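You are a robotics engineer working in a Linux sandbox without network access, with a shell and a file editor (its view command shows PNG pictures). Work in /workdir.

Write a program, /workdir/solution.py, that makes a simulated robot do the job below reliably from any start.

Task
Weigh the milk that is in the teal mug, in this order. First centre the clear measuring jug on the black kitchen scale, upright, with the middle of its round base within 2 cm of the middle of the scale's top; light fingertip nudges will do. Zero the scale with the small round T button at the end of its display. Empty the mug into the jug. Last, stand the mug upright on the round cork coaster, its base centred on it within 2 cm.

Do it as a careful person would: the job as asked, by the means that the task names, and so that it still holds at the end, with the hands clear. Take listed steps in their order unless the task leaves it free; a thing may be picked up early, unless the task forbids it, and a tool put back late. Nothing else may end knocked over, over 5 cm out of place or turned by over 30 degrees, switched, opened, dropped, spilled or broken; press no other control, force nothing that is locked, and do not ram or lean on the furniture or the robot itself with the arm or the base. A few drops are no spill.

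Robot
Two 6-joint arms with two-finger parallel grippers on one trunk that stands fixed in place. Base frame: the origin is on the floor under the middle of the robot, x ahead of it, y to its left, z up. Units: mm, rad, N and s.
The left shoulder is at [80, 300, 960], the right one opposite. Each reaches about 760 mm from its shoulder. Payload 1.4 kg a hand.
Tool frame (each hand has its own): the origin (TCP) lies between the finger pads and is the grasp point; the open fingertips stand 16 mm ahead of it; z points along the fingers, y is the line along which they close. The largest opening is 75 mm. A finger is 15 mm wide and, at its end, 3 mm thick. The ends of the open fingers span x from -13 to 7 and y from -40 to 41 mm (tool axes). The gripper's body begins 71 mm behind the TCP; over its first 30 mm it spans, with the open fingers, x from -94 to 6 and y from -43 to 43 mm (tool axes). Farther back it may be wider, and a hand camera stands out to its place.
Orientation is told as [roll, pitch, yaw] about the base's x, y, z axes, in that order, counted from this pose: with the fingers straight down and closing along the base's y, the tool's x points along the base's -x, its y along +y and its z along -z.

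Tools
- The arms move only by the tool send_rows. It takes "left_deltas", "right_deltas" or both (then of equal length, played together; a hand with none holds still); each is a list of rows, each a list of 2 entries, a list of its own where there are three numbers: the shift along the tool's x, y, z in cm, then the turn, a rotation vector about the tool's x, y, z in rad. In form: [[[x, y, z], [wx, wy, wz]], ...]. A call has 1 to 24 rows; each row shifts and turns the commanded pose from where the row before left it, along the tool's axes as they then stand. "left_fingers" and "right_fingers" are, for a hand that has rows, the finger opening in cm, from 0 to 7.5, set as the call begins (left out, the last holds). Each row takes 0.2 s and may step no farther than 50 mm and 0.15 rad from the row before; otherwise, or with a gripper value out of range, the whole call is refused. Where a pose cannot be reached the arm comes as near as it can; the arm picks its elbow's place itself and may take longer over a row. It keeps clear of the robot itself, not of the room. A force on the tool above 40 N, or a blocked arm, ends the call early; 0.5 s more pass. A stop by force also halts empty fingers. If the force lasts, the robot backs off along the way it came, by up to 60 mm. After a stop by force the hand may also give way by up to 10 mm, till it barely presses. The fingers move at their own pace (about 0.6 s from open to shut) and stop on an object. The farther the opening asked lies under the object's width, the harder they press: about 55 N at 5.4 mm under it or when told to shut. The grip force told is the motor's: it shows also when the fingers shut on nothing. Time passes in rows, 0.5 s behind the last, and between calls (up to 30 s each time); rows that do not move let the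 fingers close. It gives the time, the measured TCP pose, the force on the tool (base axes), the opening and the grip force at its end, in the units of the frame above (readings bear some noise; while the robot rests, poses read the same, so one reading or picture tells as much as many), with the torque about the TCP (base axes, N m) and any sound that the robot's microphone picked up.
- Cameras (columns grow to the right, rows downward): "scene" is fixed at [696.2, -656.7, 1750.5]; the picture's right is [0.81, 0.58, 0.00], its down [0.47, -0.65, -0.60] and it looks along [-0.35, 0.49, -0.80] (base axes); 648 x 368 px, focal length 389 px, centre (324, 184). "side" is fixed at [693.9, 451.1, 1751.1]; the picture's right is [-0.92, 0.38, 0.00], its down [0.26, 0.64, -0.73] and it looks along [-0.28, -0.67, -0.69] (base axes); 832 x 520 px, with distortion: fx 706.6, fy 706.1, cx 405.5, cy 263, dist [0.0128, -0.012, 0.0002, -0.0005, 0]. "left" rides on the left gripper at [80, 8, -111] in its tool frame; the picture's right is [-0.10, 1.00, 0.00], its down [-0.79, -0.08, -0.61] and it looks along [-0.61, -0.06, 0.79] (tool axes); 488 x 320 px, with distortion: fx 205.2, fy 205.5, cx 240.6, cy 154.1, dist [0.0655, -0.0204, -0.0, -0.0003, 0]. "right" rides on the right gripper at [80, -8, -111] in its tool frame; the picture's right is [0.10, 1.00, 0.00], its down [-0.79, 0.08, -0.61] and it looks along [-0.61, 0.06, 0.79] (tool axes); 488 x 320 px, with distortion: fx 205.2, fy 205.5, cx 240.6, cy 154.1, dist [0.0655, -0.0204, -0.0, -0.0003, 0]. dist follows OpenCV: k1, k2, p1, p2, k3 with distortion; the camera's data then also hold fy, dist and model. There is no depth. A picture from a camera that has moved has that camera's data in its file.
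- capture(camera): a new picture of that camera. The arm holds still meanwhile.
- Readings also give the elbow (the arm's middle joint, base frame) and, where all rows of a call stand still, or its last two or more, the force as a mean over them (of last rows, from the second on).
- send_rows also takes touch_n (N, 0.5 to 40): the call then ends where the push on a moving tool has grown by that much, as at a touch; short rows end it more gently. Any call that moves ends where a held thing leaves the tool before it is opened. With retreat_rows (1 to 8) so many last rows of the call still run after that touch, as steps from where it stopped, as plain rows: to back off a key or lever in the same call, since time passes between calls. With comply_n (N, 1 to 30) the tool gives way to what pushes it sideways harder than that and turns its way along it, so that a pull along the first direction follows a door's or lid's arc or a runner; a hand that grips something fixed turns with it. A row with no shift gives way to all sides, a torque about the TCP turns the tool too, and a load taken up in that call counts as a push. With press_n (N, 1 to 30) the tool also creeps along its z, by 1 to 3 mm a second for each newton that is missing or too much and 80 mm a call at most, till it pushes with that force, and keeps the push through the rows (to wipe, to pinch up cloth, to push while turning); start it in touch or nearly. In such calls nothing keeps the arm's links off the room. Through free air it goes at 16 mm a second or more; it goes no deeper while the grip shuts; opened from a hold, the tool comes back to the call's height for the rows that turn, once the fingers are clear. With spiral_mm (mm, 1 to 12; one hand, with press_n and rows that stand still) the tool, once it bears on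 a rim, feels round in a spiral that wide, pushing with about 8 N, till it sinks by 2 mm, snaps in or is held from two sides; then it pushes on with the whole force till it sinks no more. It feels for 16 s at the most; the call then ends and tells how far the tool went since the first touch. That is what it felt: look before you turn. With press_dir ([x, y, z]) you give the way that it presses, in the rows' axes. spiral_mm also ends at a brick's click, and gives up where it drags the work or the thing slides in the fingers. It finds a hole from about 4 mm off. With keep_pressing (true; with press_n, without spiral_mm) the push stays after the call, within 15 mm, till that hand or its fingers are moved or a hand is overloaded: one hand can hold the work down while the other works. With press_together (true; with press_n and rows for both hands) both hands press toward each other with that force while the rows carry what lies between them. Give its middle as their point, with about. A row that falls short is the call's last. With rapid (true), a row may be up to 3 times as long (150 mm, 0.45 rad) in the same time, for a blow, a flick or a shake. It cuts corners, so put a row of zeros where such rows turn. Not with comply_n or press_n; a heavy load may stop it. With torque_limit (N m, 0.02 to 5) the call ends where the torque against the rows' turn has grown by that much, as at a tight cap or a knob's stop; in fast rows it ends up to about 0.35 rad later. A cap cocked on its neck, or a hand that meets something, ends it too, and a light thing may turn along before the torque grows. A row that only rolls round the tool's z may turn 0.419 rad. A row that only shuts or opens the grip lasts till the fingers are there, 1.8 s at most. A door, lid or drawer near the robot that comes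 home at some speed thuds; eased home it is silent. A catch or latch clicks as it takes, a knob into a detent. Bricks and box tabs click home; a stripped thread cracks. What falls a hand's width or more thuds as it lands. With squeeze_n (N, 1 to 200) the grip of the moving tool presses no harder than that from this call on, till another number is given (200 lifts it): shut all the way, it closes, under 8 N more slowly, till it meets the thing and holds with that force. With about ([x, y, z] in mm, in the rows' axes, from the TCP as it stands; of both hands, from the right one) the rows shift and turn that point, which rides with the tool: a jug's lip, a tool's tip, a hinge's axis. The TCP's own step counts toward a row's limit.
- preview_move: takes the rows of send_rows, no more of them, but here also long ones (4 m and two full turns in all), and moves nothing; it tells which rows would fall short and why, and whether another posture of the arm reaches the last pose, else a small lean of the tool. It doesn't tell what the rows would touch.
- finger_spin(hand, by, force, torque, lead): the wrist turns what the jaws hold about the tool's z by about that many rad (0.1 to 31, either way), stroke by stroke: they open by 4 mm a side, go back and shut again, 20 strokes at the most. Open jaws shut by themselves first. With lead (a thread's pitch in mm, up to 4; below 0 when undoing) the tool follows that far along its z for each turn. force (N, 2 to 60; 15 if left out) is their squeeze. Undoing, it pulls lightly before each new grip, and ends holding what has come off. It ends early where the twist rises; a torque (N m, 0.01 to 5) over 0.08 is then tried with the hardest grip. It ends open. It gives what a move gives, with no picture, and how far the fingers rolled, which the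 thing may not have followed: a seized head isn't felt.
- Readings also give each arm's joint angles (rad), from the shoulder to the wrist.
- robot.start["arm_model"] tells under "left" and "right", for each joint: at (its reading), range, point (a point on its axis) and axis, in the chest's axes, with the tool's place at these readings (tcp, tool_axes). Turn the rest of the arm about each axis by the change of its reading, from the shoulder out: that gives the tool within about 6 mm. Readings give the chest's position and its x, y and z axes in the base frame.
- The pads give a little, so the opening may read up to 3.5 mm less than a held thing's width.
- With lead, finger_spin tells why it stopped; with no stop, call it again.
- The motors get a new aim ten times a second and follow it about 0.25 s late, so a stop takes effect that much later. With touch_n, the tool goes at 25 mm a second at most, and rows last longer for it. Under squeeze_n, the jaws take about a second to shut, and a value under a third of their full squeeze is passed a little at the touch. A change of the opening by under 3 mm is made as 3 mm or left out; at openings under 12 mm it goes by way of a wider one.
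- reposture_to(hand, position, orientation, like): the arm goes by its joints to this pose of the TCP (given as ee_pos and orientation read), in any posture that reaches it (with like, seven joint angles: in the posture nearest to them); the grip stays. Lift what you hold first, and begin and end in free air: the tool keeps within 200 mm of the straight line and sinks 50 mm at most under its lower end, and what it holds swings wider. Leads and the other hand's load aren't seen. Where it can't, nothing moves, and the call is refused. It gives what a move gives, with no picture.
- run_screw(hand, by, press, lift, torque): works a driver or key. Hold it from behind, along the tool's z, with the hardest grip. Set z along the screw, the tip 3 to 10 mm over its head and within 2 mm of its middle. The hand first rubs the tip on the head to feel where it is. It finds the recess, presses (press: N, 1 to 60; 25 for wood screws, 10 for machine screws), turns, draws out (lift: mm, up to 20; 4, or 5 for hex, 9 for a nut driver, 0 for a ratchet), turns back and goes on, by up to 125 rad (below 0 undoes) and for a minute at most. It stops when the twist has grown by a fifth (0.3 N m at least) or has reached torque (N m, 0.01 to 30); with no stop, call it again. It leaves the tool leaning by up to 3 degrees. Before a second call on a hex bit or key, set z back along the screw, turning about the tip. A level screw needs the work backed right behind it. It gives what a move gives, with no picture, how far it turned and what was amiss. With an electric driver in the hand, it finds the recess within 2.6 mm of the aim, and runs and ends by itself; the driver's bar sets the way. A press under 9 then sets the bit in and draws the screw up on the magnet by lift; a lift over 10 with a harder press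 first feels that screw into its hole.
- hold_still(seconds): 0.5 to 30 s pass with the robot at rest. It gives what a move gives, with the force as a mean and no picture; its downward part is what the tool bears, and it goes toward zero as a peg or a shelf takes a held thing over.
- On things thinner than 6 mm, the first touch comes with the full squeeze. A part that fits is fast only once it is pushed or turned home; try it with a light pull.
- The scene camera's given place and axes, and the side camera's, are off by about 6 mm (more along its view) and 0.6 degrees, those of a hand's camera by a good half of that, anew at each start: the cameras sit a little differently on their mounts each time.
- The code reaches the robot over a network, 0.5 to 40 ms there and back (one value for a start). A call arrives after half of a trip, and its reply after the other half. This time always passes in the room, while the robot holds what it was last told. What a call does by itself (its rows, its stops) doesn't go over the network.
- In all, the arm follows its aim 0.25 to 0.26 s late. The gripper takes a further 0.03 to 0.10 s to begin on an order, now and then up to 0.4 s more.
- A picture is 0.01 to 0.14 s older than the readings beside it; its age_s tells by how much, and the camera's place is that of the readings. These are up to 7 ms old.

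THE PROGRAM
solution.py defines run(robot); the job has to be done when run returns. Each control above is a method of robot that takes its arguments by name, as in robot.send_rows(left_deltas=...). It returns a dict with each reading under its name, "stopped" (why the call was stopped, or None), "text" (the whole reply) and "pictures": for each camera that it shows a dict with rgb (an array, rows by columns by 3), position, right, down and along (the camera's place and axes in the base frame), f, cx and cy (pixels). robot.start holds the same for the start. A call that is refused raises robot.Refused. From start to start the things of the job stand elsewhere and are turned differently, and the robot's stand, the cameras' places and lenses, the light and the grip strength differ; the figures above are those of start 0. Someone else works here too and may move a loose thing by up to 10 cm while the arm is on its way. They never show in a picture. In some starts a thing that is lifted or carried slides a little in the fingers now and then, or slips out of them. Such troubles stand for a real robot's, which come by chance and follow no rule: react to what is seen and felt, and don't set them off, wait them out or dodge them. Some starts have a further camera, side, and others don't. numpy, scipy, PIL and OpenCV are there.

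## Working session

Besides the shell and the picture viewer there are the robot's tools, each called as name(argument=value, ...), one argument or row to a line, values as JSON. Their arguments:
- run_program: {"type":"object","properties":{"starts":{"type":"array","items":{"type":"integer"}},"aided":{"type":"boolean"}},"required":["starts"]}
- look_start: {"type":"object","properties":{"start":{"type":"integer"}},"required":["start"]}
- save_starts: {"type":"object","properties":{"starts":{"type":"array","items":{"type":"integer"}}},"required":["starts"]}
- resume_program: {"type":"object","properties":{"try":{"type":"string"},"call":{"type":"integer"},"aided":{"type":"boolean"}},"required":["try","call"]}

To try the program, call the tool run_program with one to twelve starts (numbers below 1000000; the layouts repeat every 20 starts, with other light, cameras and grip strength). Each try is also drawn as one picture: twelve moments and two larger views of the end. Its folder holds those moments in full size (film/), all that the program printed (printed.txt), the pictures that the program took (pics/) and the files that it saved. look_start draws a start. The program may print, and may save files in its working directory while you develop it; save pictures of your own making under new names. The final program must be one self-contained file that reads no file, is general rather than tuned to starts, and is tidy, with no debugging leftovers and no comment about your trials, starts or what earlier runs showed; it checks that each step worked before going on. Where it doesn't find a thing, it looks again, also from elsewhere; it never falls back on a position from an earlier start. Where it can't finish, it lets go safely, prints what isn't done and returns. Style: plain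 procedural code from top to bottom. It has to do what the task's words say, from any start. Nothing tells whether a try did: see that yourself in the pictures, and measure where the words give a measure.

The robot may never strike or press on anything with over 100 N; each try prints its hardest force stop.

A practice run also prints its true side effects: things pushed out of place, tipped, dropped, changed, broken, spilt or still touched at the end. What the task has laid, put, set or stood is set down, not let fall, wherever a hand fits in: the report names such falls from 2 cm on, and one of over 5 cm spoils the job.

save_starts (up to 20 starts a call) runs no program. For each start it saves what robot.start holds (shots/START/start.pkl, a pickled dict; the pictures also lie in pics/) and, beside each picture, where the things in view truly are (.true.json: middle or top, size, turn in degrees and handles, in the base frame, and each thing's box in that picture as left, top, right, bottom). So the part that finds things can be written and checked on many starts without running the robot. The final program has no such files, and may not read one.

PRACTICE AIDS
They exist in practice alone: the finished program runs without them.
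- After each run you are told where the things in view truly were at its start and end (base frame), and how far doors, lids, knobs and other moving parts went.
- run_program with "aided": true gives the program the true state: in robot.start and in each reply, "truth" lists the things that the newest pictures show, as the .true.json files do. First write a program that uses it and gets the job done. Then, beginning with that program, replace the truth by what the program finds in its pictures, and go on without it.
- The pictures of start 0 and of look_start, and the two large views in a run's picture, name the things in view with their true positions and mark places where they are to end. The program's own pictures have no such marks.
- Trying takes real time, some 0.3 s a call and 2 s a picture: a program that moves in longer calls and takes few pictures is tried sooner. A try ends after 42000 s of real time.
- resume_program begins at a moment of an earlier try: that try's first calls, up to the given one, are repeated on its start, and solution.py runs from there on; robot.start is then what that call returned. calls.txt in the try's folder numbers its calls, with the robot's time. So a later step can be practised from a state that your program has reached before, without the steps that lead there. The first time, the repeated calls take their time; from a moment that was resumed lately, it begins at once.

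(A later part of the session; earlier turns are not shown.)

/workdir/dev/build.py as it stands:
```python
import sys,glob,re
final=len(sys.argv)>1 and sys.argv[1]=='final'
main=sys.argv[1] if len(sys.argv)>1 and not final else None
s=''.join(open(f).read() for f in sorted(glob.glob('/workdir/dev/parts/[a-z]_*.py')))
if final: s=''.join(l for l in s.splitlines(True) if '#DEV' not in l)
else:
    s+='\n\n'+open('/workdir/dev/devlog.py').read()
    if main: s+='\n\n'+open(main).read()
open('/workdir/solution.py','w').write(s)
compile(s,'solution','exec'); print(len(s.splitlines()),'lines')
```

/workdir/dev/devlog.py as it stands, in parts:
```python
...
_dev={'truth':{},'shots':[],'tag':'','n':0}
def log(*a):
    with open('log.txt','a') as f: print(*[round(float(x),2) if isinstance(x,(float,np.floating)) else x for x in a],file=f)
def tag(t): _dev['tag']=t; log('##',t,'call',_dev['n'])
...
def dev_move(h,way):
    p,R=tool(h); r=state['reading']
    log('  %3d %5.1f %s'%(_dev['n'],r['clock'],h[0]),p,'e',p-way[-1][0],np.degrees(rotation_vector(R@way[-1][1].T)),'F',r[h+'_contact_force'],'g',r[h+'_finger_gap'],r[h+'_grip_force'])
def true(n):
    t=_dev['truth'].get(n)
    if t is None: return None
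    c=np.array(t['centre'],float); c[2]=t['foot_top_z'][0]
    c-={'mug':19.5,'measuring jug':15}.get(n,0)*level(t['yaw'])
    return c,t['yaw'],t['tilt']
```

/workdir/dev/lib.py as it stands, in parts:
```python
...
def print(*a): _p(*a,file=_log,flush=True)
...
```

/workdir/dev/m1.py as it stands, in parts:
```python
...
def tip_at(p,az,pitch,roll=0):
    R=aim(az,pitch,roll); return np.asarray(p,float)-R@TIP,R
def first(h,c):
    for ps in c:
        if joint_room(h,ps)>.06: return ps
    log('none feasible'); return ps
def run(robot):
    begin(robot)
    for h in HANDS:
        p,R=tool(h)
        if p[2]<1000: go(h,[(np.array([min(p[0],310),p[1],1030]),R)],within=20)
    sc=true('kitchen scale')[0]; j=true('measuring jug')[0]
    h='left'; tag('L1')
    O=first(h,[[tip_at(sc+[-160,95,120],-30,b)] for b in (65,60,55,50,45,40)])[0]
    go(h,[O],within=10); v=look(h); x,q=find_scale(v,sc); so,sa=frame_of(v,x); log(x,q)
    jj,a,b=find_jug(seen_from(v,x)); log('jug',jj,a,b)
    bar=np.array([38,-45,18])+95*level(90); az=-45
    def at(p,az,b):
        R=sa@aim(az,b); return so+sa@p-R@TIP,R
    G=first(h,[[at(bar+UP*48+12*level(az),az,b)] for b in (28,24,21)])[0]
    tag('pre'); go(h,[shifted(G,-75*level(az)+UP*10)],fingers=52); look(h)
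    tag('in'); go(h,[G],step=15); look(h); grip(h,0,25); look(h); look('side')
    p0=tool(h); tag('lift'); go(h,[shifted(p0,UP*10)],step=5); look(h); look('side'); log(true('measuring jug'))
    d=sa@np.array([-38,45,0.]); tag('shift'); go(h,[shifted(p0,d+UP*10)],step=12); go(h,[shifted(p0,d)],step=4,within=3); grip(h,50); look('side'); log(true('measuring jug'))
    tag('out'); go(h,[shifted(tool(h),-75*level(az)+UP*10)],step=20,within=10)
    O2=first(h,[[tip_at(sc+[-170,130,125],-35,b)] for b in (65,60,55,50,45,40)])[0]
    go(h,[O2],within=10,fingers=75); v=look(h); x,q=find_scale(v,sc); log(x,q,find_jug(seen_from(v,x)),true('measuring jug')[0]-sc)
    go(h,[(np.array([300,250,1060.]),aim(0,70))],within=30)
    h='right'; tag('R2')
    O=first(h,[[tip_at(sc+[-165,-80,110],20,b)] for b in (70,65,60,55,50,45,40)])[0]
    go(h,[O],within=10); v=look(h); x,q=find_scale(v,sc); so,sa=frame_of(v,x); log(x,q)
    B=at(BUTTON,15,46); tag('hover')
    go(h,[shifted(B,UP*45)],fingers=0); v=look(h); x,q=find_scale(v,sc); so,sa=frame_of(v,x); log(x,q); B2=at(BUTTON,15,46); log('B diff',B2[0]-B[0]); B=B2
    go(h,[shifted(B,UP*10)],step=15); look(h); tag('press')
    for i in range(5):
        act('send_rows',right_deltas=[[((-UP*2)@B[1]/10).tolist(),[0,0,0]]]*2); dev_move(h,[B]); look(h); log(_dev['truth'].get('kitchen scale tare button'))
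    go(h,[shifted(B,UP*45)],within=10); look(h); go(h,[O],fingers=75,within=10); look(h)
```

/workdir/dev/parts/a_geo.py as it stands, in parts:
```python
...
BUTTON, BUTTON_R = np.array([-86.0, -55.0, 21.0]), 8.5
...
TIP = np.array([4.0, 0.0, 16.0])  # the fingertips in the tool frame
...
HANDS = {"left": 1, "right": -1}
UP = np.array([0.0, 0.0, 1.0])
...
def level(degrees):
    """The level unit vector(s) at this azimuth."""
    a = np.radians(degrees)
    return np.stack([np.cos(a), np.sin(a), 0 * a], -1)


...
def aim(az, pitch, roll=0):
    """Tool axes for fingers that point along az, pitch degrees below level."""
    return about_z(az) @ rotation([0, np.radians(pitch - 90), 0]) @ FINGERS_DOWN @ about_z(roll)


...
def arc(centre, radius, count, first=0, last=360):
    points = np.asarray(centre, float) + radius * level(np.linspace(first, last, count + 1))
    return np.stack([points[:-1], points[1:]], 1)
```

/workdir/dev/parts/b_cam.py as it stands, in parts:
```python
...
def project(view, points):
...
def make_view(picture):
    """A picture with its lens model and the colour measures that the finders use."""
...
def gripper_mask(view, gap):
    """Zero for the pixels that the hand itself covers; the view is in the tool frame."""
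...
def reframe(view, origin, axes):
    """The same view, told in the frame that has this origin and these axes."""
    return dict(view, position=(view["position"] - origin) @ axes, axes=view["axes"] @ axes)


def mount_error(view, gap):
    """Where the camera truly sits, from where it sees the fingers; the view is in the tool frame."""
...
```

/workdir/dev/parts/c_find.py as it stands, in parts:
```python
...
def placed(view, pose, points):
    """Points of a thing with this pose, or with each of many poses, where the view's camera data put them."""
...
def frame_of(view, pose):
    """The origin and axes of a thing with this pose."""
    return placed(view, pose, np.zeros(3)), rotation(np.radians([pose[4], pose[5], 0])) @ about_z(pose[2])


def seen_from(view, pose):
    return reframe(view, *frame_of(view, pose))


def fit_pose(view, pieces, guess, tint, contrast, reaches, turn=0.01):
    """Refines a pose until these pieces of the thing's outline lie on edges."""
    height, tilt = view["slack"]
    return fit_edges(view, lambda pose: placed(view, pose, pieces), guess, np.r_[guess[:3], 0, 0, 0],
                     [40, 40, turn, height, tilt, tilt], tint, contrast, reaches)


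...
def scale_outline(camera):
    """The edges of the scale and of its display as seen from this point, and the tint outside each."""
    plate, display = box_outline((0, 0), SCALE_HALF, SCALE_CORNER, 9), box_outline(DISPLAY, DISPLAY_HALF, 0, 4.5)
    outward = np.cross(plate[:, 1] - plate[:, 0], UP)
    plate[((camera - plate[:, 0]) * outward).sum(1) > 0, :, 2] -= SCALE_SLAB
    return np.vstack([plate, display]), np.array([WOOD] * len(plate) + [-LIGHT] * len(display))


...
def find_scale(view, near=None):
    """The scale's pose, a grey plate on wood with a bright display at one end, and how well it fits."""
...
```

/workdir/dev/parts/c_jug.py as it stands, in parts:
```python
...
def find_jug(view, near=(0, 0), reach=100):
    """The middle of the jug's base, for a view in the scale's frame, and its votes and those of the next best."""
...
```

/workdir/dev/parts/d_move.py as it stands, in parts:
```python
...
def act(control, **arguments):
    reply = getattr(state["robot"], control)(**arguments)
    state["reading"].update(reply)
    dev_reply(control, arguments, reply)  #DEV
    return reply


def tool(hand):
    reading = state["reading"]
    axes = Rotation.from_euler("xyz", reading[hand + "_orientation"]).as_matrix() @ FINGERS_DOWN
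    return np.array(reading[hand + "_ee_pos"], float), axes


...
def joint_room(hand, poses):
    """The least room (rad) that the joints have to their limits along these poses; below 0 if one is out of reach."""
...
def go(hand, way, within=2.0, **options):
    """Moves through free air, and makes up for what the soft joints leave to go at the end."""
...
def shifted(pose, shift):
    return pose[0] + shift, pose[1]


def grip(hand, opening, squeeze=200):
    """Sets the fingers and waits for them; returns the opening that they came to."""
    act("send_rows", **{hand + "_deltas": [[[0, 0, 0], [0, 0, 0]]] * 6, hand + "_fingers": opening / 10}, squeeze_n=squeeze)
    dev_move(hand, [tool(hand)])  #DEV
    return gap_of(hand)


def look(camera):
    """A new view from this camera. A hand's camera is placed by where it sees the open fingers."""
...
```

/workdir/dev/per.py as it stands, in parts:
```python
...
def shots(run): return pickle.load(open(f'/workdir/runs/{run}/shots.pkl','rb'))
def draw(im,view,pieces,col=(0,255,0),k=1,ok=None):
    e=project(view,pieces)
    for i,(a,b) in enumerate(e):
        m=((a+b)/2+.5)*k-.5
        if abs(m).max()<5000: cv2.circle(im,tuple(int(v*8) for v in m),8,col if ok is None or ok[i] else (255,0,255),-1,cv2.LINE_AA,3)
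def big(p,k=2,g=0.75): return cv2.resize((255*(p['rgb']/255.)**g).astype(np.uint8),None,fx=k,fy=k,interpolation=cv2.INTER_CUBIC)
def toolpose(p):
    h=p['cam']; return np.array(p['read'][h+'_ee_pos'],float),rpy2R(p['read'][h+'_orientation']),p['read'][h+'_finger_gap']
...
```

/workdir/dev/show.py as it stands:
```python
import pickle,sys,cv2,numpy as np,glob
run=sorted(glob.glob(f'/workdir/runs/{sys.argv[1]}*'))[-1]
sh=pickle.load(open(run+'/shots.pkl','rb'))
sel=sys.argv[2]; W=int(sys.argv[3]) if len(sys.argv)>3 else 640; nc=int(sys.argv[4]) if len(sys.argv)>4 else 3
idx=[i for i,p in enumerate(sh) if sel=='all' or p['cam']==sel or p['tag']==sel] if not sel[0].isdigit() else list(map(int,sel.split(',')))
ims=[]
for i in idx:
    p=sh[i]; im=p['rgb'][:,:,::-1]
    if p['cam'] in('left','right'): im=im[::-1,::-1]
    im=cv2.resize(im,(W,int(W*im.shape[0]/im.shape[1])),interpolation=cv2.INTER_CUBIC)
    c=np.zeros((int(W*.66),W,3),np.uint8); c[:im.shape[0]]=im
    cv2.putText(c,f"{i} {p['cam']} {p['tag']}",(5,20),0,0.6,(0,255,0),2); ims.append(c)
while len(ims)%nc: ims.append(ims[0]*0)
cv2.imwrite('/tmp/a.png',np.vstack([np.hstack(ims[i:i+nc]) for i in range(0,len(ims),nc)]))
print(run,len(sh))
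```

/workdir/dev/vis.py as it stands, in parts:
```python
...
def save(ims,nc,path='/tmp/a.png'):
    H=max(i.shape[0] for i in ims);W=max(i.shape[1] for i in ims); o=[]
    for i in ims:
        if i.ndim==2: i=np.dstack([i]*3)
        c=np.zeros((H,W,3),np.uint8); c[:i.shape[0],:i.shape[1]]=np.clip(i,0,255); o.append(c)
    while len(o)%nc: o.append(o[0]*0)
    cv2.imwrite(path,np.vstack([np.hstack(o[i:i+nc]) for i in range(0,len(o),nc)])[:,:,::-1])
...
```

View /tmp/a.png

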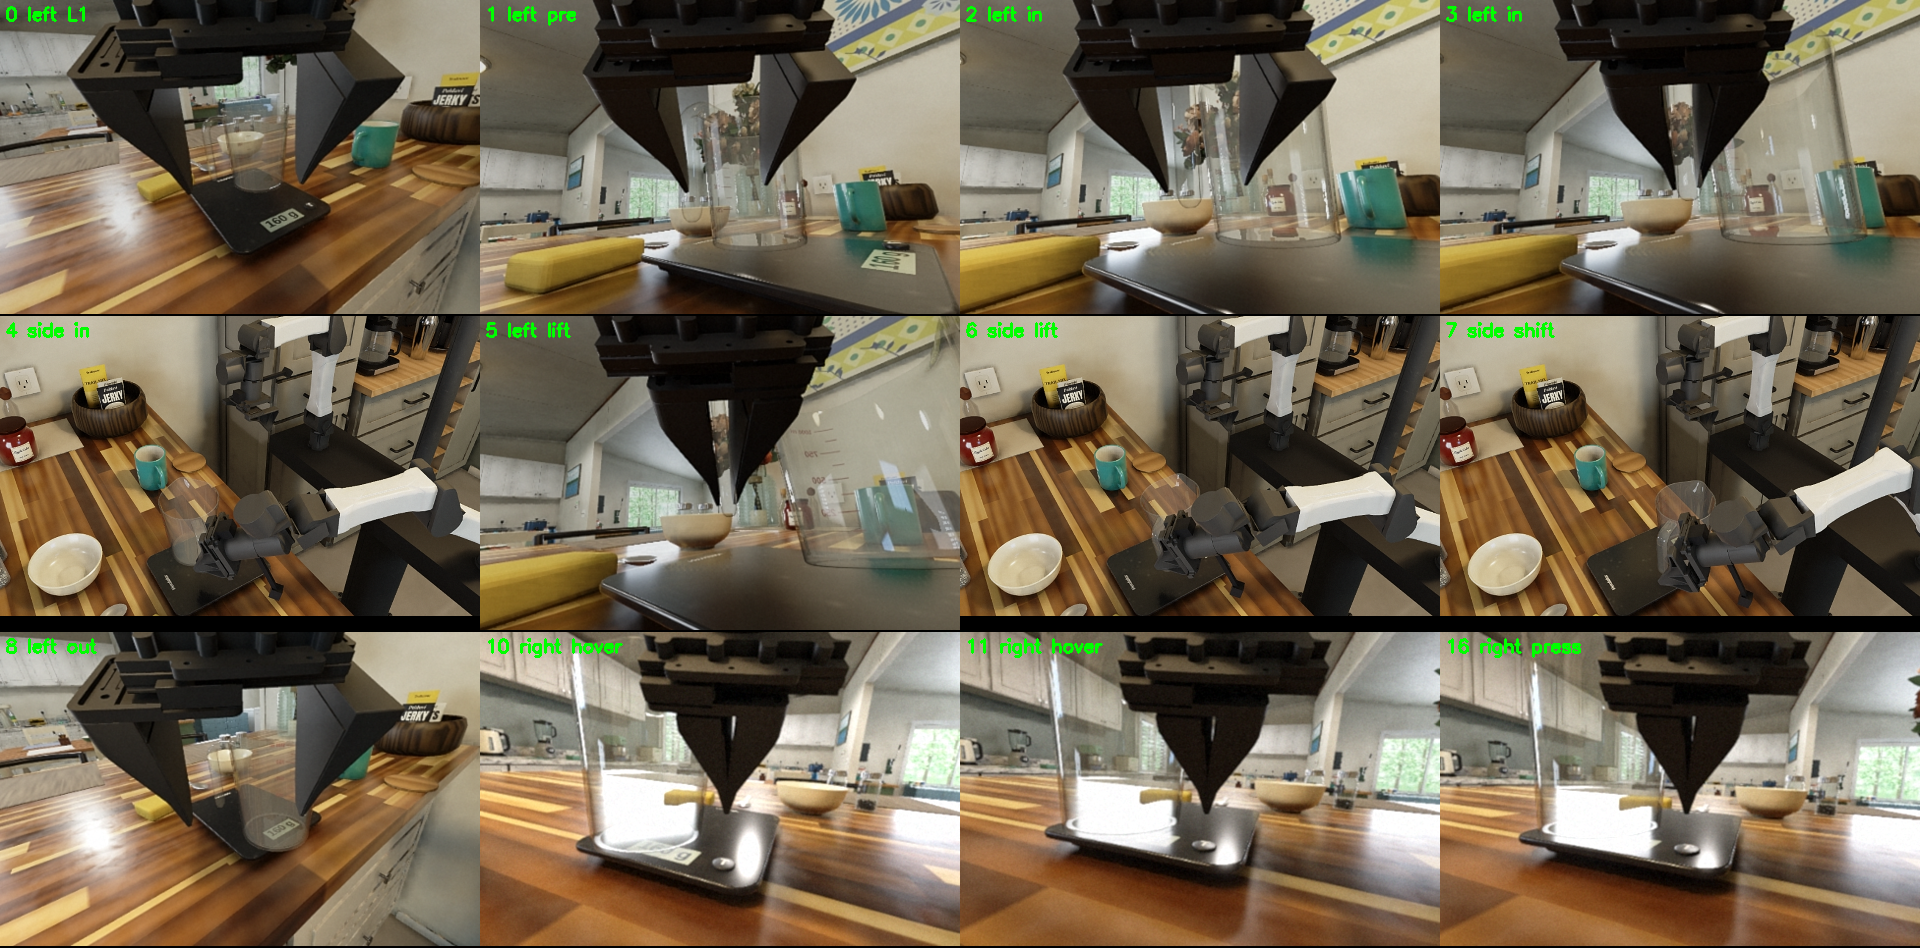

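```bash
cd /workdir/dev; python3 - <<'E'
s=open('m1.py').read(); s=s[:s.index("    h='left'; tag('L1')")]+'''
    h='left'; tag('L1')
    O=first(h,[[tip_at(sc+[-165,110,120],-30,b)] for b in (65,60,55,50,45,40)])[0]
    go(h,[O],within=10); v=look(h); x,q=find_scale(v,sc); log(x,q)
    jj,a,b=find_jug(seen_from(v,x)); log('jug',jj,a,b); jj=np.array([38,-45,18.])
    h='right'; tag('R2')
    O=first(h,[[tip_at(sc+[-150,-115,125],35,b)] for b in (65,60,55,50,45,40)])[0]
    go(h,[O],within=10); v=look(h); x,q=find_scale(v,sc); so,sa=frame_of(v,x); log(x,q,find_jug(seen_from(v,x)))
    def at(p,az,b,roll=0):
        R=sa@aim(az,b,roll); return so+sa@p-R@TIP,R
    az=45
    for b in (45,40,35,30,25,22,19):
        G=at(jj+57.5*level(az+90)+UP*(145-20)+level(az)*10/np.tan(np.radians(b)),az,b,-4)
        if joint_room(h,[shifted(G,UP*42),G])>.06: break
    log('pitch',b)
    tag('pre'); go(h,[shifted(G,-90*level(az)+UP*45),shifted(G,UP*42)],fingers=52,within=3); look(h); look('left')
    tag('in'); go(h,[G],step=15,within=3); look('left'); grip(h,0,25); look(h); look('left'); look('side'); log(true('measuring jug'))
    p0=tool(h); d=sa@np.array([-38,45,0.]); tag('shift'); go(h,[shifted(p0,d*.1+UP*5),shifted(p0,d+UP*3)],step=8,within=3); look('left'); log(true('measuring jug')); grip(h,45); look('left'); log(true('measuring jug'))
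    tag('out'); go(h,[shifted(tool(h),UP*50)],step=20,within=10); go(h,[shifted(tool(h),-110*level(az)),O],within=10,fingers=75)
    v=look('left'); x,q=find_scale(v,sc); log(x,q,find_jug(seen_from(v,x)),true('measuring jug')[0]-sc)
    v=look(h); x,q=find_scale(v,sc); so,sa=frame_of(v,x); log(x,q,find_jug(seen_from(v,x)))
    B=at(BUTTON,25,44); tag('hover')
    go(h,[shifted(B,UP*45)],fingers=0,within=5); v=look(h); x,q=find_scale(v,sc); so,sa=frame_of(v,x); log(x,q); B2=at(BUTTON,25,44); log('B diff',B2[0]-B[0]); B=B2
    go(h,[shifted(B,UP*8)],step=15); look(h); tag('press')
    for f in (3,6,10):
        r=act('send_rows',right_deltas=[[[0,0,0],[0,0,0]]]*10,press_n=f,press_dir=(-UP@tool(h)[1]).tolist()); dev_move(h,[B]); log(r['text'][:600]); look(h); look('left'); log(_dev['truth'].get('kitchen scale tare button')['now'])
    go(h,[shifted(B,UP*45)],within=10); look(h); go(h,[O],fingers=75,within=10); look(h); look('left')
'''
open('m2.py','w').write(s)
E
python3 build.py m2.py
```

```text
654 lines
```

run_program(
  starts=[6],
  aided=true,
)

```text
start 6: the program ran to its end; ended at 64 s after 59 calls; force stops 0; side effects: none; picture: runs/008_start6/film.png
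truly, at the start (base frame, mm): measuring jug middle [688.0, -30.0, 1010.0], turned 90.0 degrees; kitchen scale middle [650.0, 0.0, 929.0], turned -90.0 degrees; kitchen scale tare button middle [564.0, -55.0, 939.0], slid to -0.0 (shut 0.0, open 2.0); mug middle [630.0, -314.0, 968.0], turned 90.0 degrees; coaster middle [509.0, -360.0, 923.0], turned 5.0 degrees; baking cabinet drawer middle [732.0, 435.0, 774.0], slid to 0.0 (shut 0.0, open 385.0)
truly, at the end (base frame, mm): measuring jug middle [638.0, -4.0, 1010.0], turned 81.0 degrees; kitchen scale middle [650.0, 0.0, 929.0], turned -90.0 degrees; kitchen scale tare button middle [564.0, -55.0, 939.0], slid to -0.0 (shut 0.0, open 2.0); mug middle [630.0, -314.0, 968.0], turned 90.0 degrees; coaster middle [509.0, -360.0, 923.0], turned 5.0 degrees; sponge middle [810.0, 110.0, 934.0]; bowl middle [900.0, -130.0, 951.0], turned 90.0 degrees; spoon middle [921.0, 10.0, 923.0], turned 98.0 degrees
truly, parts that move: kitchen scale tare button slides from 0 (shut) to 2 (open) mm: -0 at the start, -0 to 0.7 on the way, -0 at the end; baking cabinet drawer slides from 0 (shut) to 385 (open) mm: 0 at the start, 0 to 0 on the way, 0 at the end
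```

```bash
cd /workdir; cat runs/008_start6/log.txt | grep -v shot | cut -c1-170 | grep -v '^left_\|^right_\|^clock\|^chest' | tail -n +5; python3 dev/show.py 008 1,2,4,5,6,7,8,10,11,12,13,18,19,21,22,20 480 4
```

```text
    4   5.9 l [ 483.2  111.8 1050. ] e [ 0.9  0.2 -6.2] [ 0.3  0.5 -0.1] F [6.5, -2.9, 4.8] g 74.9 0.1
[648.2  -9.4  -3.2   0.6   0.2   2. ] 0.8
jug [ 40.9 -49.2  18. ] 0.42 0.28
## R2 call 5
    6  10.5 r [ 494.5 -121.5 1061.6] e [-1.8 -3.9  0.7] [-0.1  0.5 -0.4] F [-6.7, -2.4, -4.2] g 74.9 0.0
[650.3 -23.2  -1.5   4.2   1.9   3.8] 0.73 (array([41.6, 95.7, 18. ]), np.float64(0.428823453325795), np.float64(0.40153454684802264))
pitch 19
## pre call 7
   !! None [('right hand out of reach, approached as far as the arm can', 'row 9 (row 9: the arm is stretched; short by 12.0 mm and 0.0 rad)')]
    8  14.9 r [ 652.7  -21.1 1101.2] e [-6.4 -4.  -9.8] [-0.5  0.5  0.5] F [4.4, 1.5, 0.8] g 52.1 0.1
   !! None [('right hand out of reach, approached as far as the arm can', 'row 1 (row 1: the arm is stretched; short by 11.0 mm and 0.017 rad)')]
    9  15.7 r [ 654.   -20.6 1111.4] e [-5.1 -3.5  0.4] [ 0.  -1.1  0.4] F [2.7, 0.9, 0.1] g 52.1 0.1
   !! None [('right hand out of reach, approached as far as the arm can', 'row 1 (row 1: the arm is stretched; short by 6.0 mm and 0.017 rad)')]
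   10  16.4 r [ 654.   -20.5 1107.3] e [-5.1 -3.4 -3.7] [-0.2 -0.5  0.5] F [3.1, 1.5, 0.3] g 52.1 0.1
   !! None [('right hand out of reach, approached as far as the arm can', 'row 1 (row 1: the arm is stretched; short by 7.0 mm and 0.017 rad)')]
   11  17.1 r [ 653.6  -20.6 1104.1] e [-5.5 -3.5 -6.9] [-0.3 -0.   0.4] F [-3.8, -1.8, -1.9] g 52.1 0.1
## in call 13
   14  18.8 r [ 658.7  -17.3 1077.7] e [-0.4 -0.2  8.7] [ 0.6 -1.4 -0.4] F [0.4, 0.0, 0.3] g 52.1 0.0
   15  19.5 r [ 657.7  -17.2 1077.8] e [-1.4 -0.1  8.8] [ 0.5 -0.6  0.1] F [3.0, 0.1, 3.3] g 52.1 0.0
   16  20.2 r [ 658.9  -17.2 1066.2] e [-0.2 -0.1 -2.8] [0.  0.8 0. ] F [7.0, 2.4, 4.3] g 52.1 0.1
   18  24.3 r [ 659.9  -16.7 1066.1] e [0. 0. 0.] [0. 0. 0.] F [1.7, -0.8, 2.4] g 12.2 21.2
(array([683.4, -62.9, 938. ]), 68.0, 0)
## shift call 21
   22  26.9 r [ 629.2   26.8 1065.8] e [ 6.  -2.4 -7.3] [-0.5  0.2 -0.4] F [-2.5, -2.9, -0.8] g 12.2 21.2
   23  27.9 r [ 624.5   29.1 1066.8] e [ 1.3 -0.1 -6.3] [-0.2  0.3 -0.1] F [10.3, 5.0, 4.5] g 12.2 20.9
   24  28.6 r [ 622.    29.4 1066.9] e [-1.2  0.2 -6.2] [-0.4  0.8  0. ] F [-0.3, -0.3, -3.8] g 12.2 20.9
   25  29.6 r [ 619.6   29.6 1068.8] e [-3.6  0.4 -4.3] [-0.3  1.4  0.3] F [14.4, 6.9, 3.4] g 12.2 20.6
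(array([641.6, -16. , 937. ]), 69.0, 1)
   27  32.3 r [ 619.8   29.3 1067.6] e [0. 0. 0.] [0. 0. 0.] F [0.8, -0.5, -0.5] g 45.1 0.0
(array([640.6, -15. , 938. ]), 69.0, 0)
## out call 28
   !! None [('right hand out of reach, approached as far as the arm can', 'row 3 (row 3: the arm is stretched; short by 3.0 mm and 0.0 rad)')]
   29  33.7 r [ 613.9   28.9 1145.5] e [-5.9 -0.4 27.9] [ 1.9 -3.5  0.5] F [-0.5, -0.8, 1.3] g 45.1 0.0
   30  34.9 r [ 618.6   28.3 1096.7] e [ -1.2  -1.  -20.9] [-1.   2.1 -0.1] F [-3.3, -0.9, -1.7] g 45.1 0.1
   !! None [('right hand out of reach, approached as far as the arm can', 'row 1 (row 1: the arm is stretched; short by 12.0 mm and 0.017 rad)')]
   31  35.6 r [ 618.4   29.4 1104. ] e [ -1.4   0.1 -13.6] [-0.6  1.2 -0. ] F [2.1, -0.3, 0.8] g 45.1 0.1
   !! None [('right hand out of reach, approached as far as the arm can', 'row 1 (row 1: the arm is stretched; short by 8.0 mm and 0.017 rad)')]
   32  36.3 r [ 617.5   28.2 1106.2] e [ -2.3  -1.1 -11.4] [-0.5  1.1 -0.1] F [-0.5, -0.8, -0.8] g 45.1 0.0
   33  39.1 r [ 495.4 -114.1 1065.6] e [-0.9  3.5  4.7] [ 1.  -1.1  0.2] F [3.8, 2.1, 2.3] g 74.9 0.1
[648.1  -9.2  -3.4   1.    0.2   2.2] 0.8 (array([-37.6, -29.9,  18. ]), np.float64(0.2719928227692441), np.float64(0.26657430455463255)) [-34.1 -28.9  18. ]
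[661.   -4.2  -1.7  -6.6   0.5   2.4] 0.8 (array([60.7, 75.7, 18. ]), np.float64(0.4810325611877984), np.float64(0.4800711929313371))
## hover call 35
   36  45.3 r [ 562.3  -61.8 1000. ] e [ 1.8 -2.8  8.9] [ 0.1 -0.7  0.1] F [0.3, -1.1, 2.0] g 0.0 46.4
   37  46.0 r [560.8 -59.3 989.9] e [ 0.3 -0.3 -1.2] [ 0.2  0.  -0. ] F [0.8, -0.4, 3.3] g 0.0 45.9
[647.6  -1.6  -1.2  -6.1   1.4   1.7] 0.51
B diff [-9.2  1.8  3.2]
   !! None [('heard', 'click')]
   39  48.9 r [554.3 -56.7 951. ] e [ 3.   0.6 -6.2] [-0.6  0.2 -0.4] F [6.7, 2.9, 3.4] g 0.0 45.7
   40  49.6 r [550.9 -56.5 951.7] e [-0.4  0.8 -5.5] [0.  0.1 0.1] F [4.4, 1.3, 0.2] g 0.0 46.2
   41  50.3 r [548.  -59.  949.5] e [-3.3 -1.7 -7.7] [-0.4  1.  -0. ] F [-0.1, -0.7, -0.9] g 0.0 45.7
   42  51.0 r [549.3 -58.  955.2] e [-2.  -0.7 -2. ] [-0.3  0.8 -0. ] F [-2.1, -1.1, -2.6] g 0.0 46.3
## press call 43
   !! None [('heard', 'click')]
   44  53.6 r [555.7 -52.  948.5] e [ 4.4  5.3 -0.7] [ 1.3 -1.7  0.6] F [3.8, 2.5, 2.6] g 0.0 46.0
-0.0
   47  56.5 r [566.  -47.4 946.8] e [14.7  9.9 -2.4] [ 3.  -5.5  0.3] F [3.9, 2.2, 5.0] g 0.0 46.1
-0.0
   50  59.4 r [575.2 -43.  944.4] e [23.9 14.3 -4.8] [ 4.9 -9.5  0.3] F [2.1, 1.6, 7.0] g 0.0 46.0
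-0.0
   !! None [('heard', 'click')]
   53  60.6 r [537.5 -62.9 950.5] e [-13.8  -5.6 -43.7] [-3.4  7.2  0.1] F [-4.7, -1.3, -2.0] g 0.0 45.6
   54  61.5 r [545.1 -60.1 974.9] e [ -6.2  -2.8 -19.3] [-2.   3.7 -0.1] F [-5.3, -2.6, -4.3] g 0.0 46.1
   55  62.3 r [ 553.4  -58.1 1003.2] e [ 2.1 -0.8  9. ] [ 0.6 -1.2 -0.1] F [6.8, 3.6, 3.0] g 0.0 46.5
   57  63.6 r [ 493.1 -119.2 1068.9] e [-3.2 -1.6  8. ] [ 0.2 -0.9 -0.4] F [2.7, 2.4, 4.4] g 74.9 0.1
/workdir/runs/008_start6 23
```

View /tmp/a.png

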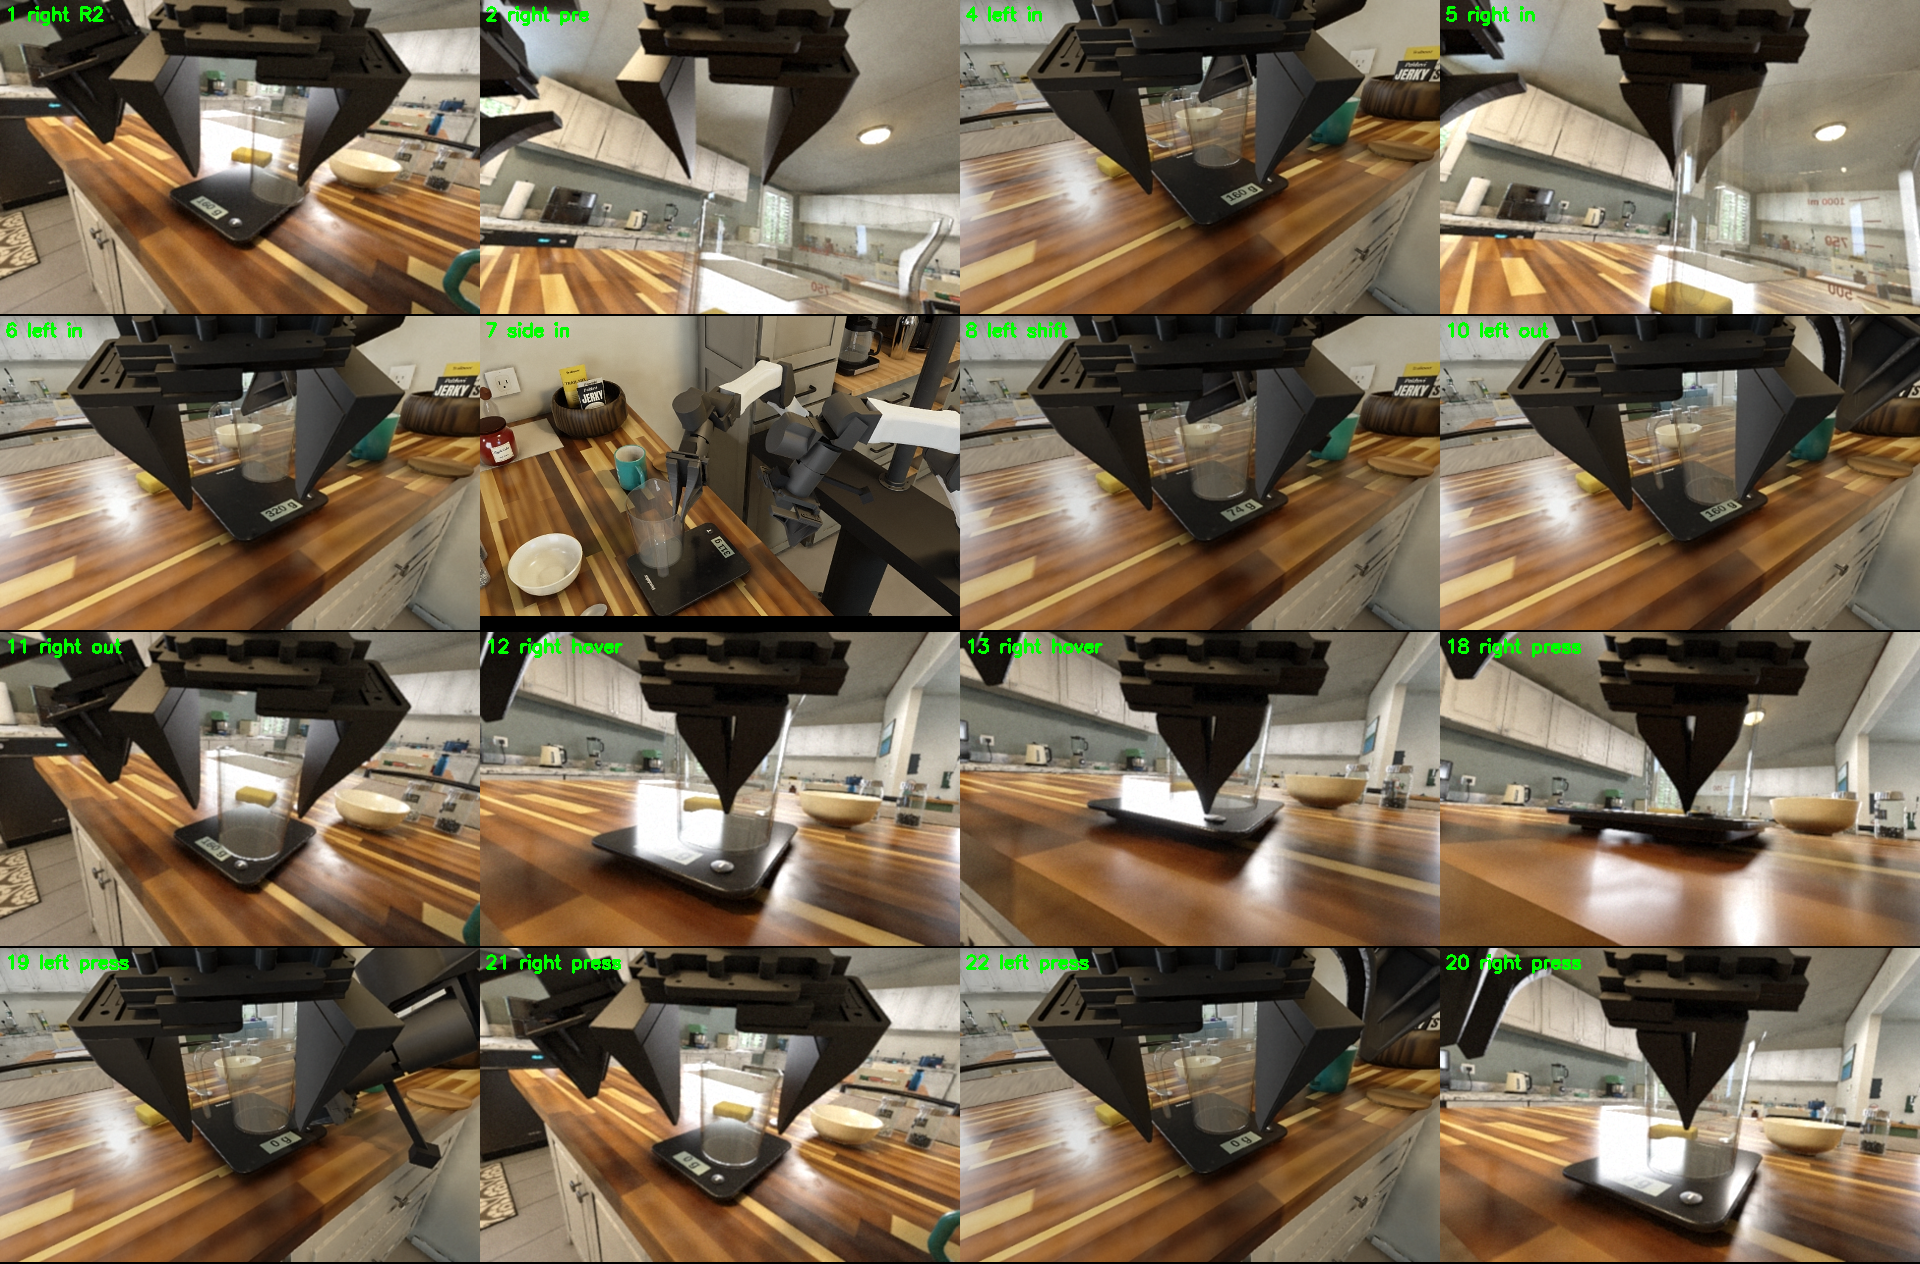

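```bash
cd /workdir/dev; cat >> per.py <<'E'
def rv(p):
    "view of a shot recorded by devlog"
    v=make_view(p)
    if p['cam'] not in HANDS: return dict(v,pivot=v['position'],slack=(1,.02))
    P,R,g=toolpose(p); t=reframe(v,P,R); sh=p['mount'][p['cam']][0]
    if p['mount'][p['cam']][1]==0 and g>70: sh=mount_error(t,g)[0]
    return dict(v,position=v['position']+R@sh,free=gripper_mask(dict(t,position=t['position']+sh),g),pivot=P,slack=SLACK)
SLACK=(7,3.5)
def tcp_err(p,v,x):
    c=p['truth']['kitchen scale']['centre']; P=toolpose(p)[0]; O,A=frame_of(v,x); return ((P-O)@A+[c[0],c[1],920]-P).round()
E
cat > t24.py <<'E'
from per import *
ims=[]
sh=shots('008_start6')
for i in (1,11,12,10):
    p=sh[i]; v=rv(p); print(p['mount'])
    c=np.array(p['truth']['kitchen scale']['centre']); x,a=find_scale(v,c); print(x,a,tcp_err(p,v,x))
    k=5; im=big(p,k); pcs,pol=scale_outline(seen_from(v,x)['position'])
    _,found=fit_pose(v,pcs,x,pol,12,(2,),10)
    draw(im,v,placed(v,x,pcs),k=k,ok=found); draw(im,v,placed(v,x,arc(BUTTON,BUTTON_R,12)),k=k,col=(255,0,0))
    m=project(v,placed(v,x,np.array([-30,0,18.])))
    ims.append(cv2.getRectSubPix(im,(950,500),tuple(m*k))[::-1,::-1])
save(ims,2)
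E
python3 t24.py
```

```text
{'left': (array([-3.1,  1.3,  3.1]), np.float64(0.8586956521739131)), 'right': (array([0., 0., 0.]), 0)}
[650.3 -23.2  -1.5   4.2   1.9   3.8] 0.7300803014210292 [ 2. 19. -4.]
{'left': (array([-3.1,  1.3,  3.1]), np.float64(0.8586956521739131)), 'right': (array([ 4.7,  2.7, -2.6]), np.float64(0.8586956521739131))}
[661.   -4.2  -1.7  -6.6   0.5   2.4] 0.8020077756472996 [-8. -1.  7.]
{'left': (array([-3.1,  1.3,  3.1]), np.float64(0.8586956521739131)), 'right': (array([ 4.7,  2.7, -2.6]), np.float64(0.8586956521739131))}
[647.6  -1.6  -1.2  -6.1   1.4   1.7] 0.5143792044548761 [ 4. -0.  6.]
{'left': (array([-3.1,  1.3,  3.1]), np.float64(0.8586956521739131)), 'right': (array([ 4.7,  2.7, -2.6]), np.float64(0.8586956521739131))}
[648.1  -9.2  -3.4   1.    0.2   2.2] 0.7965989447775341 [-5. -1. -1.]
```

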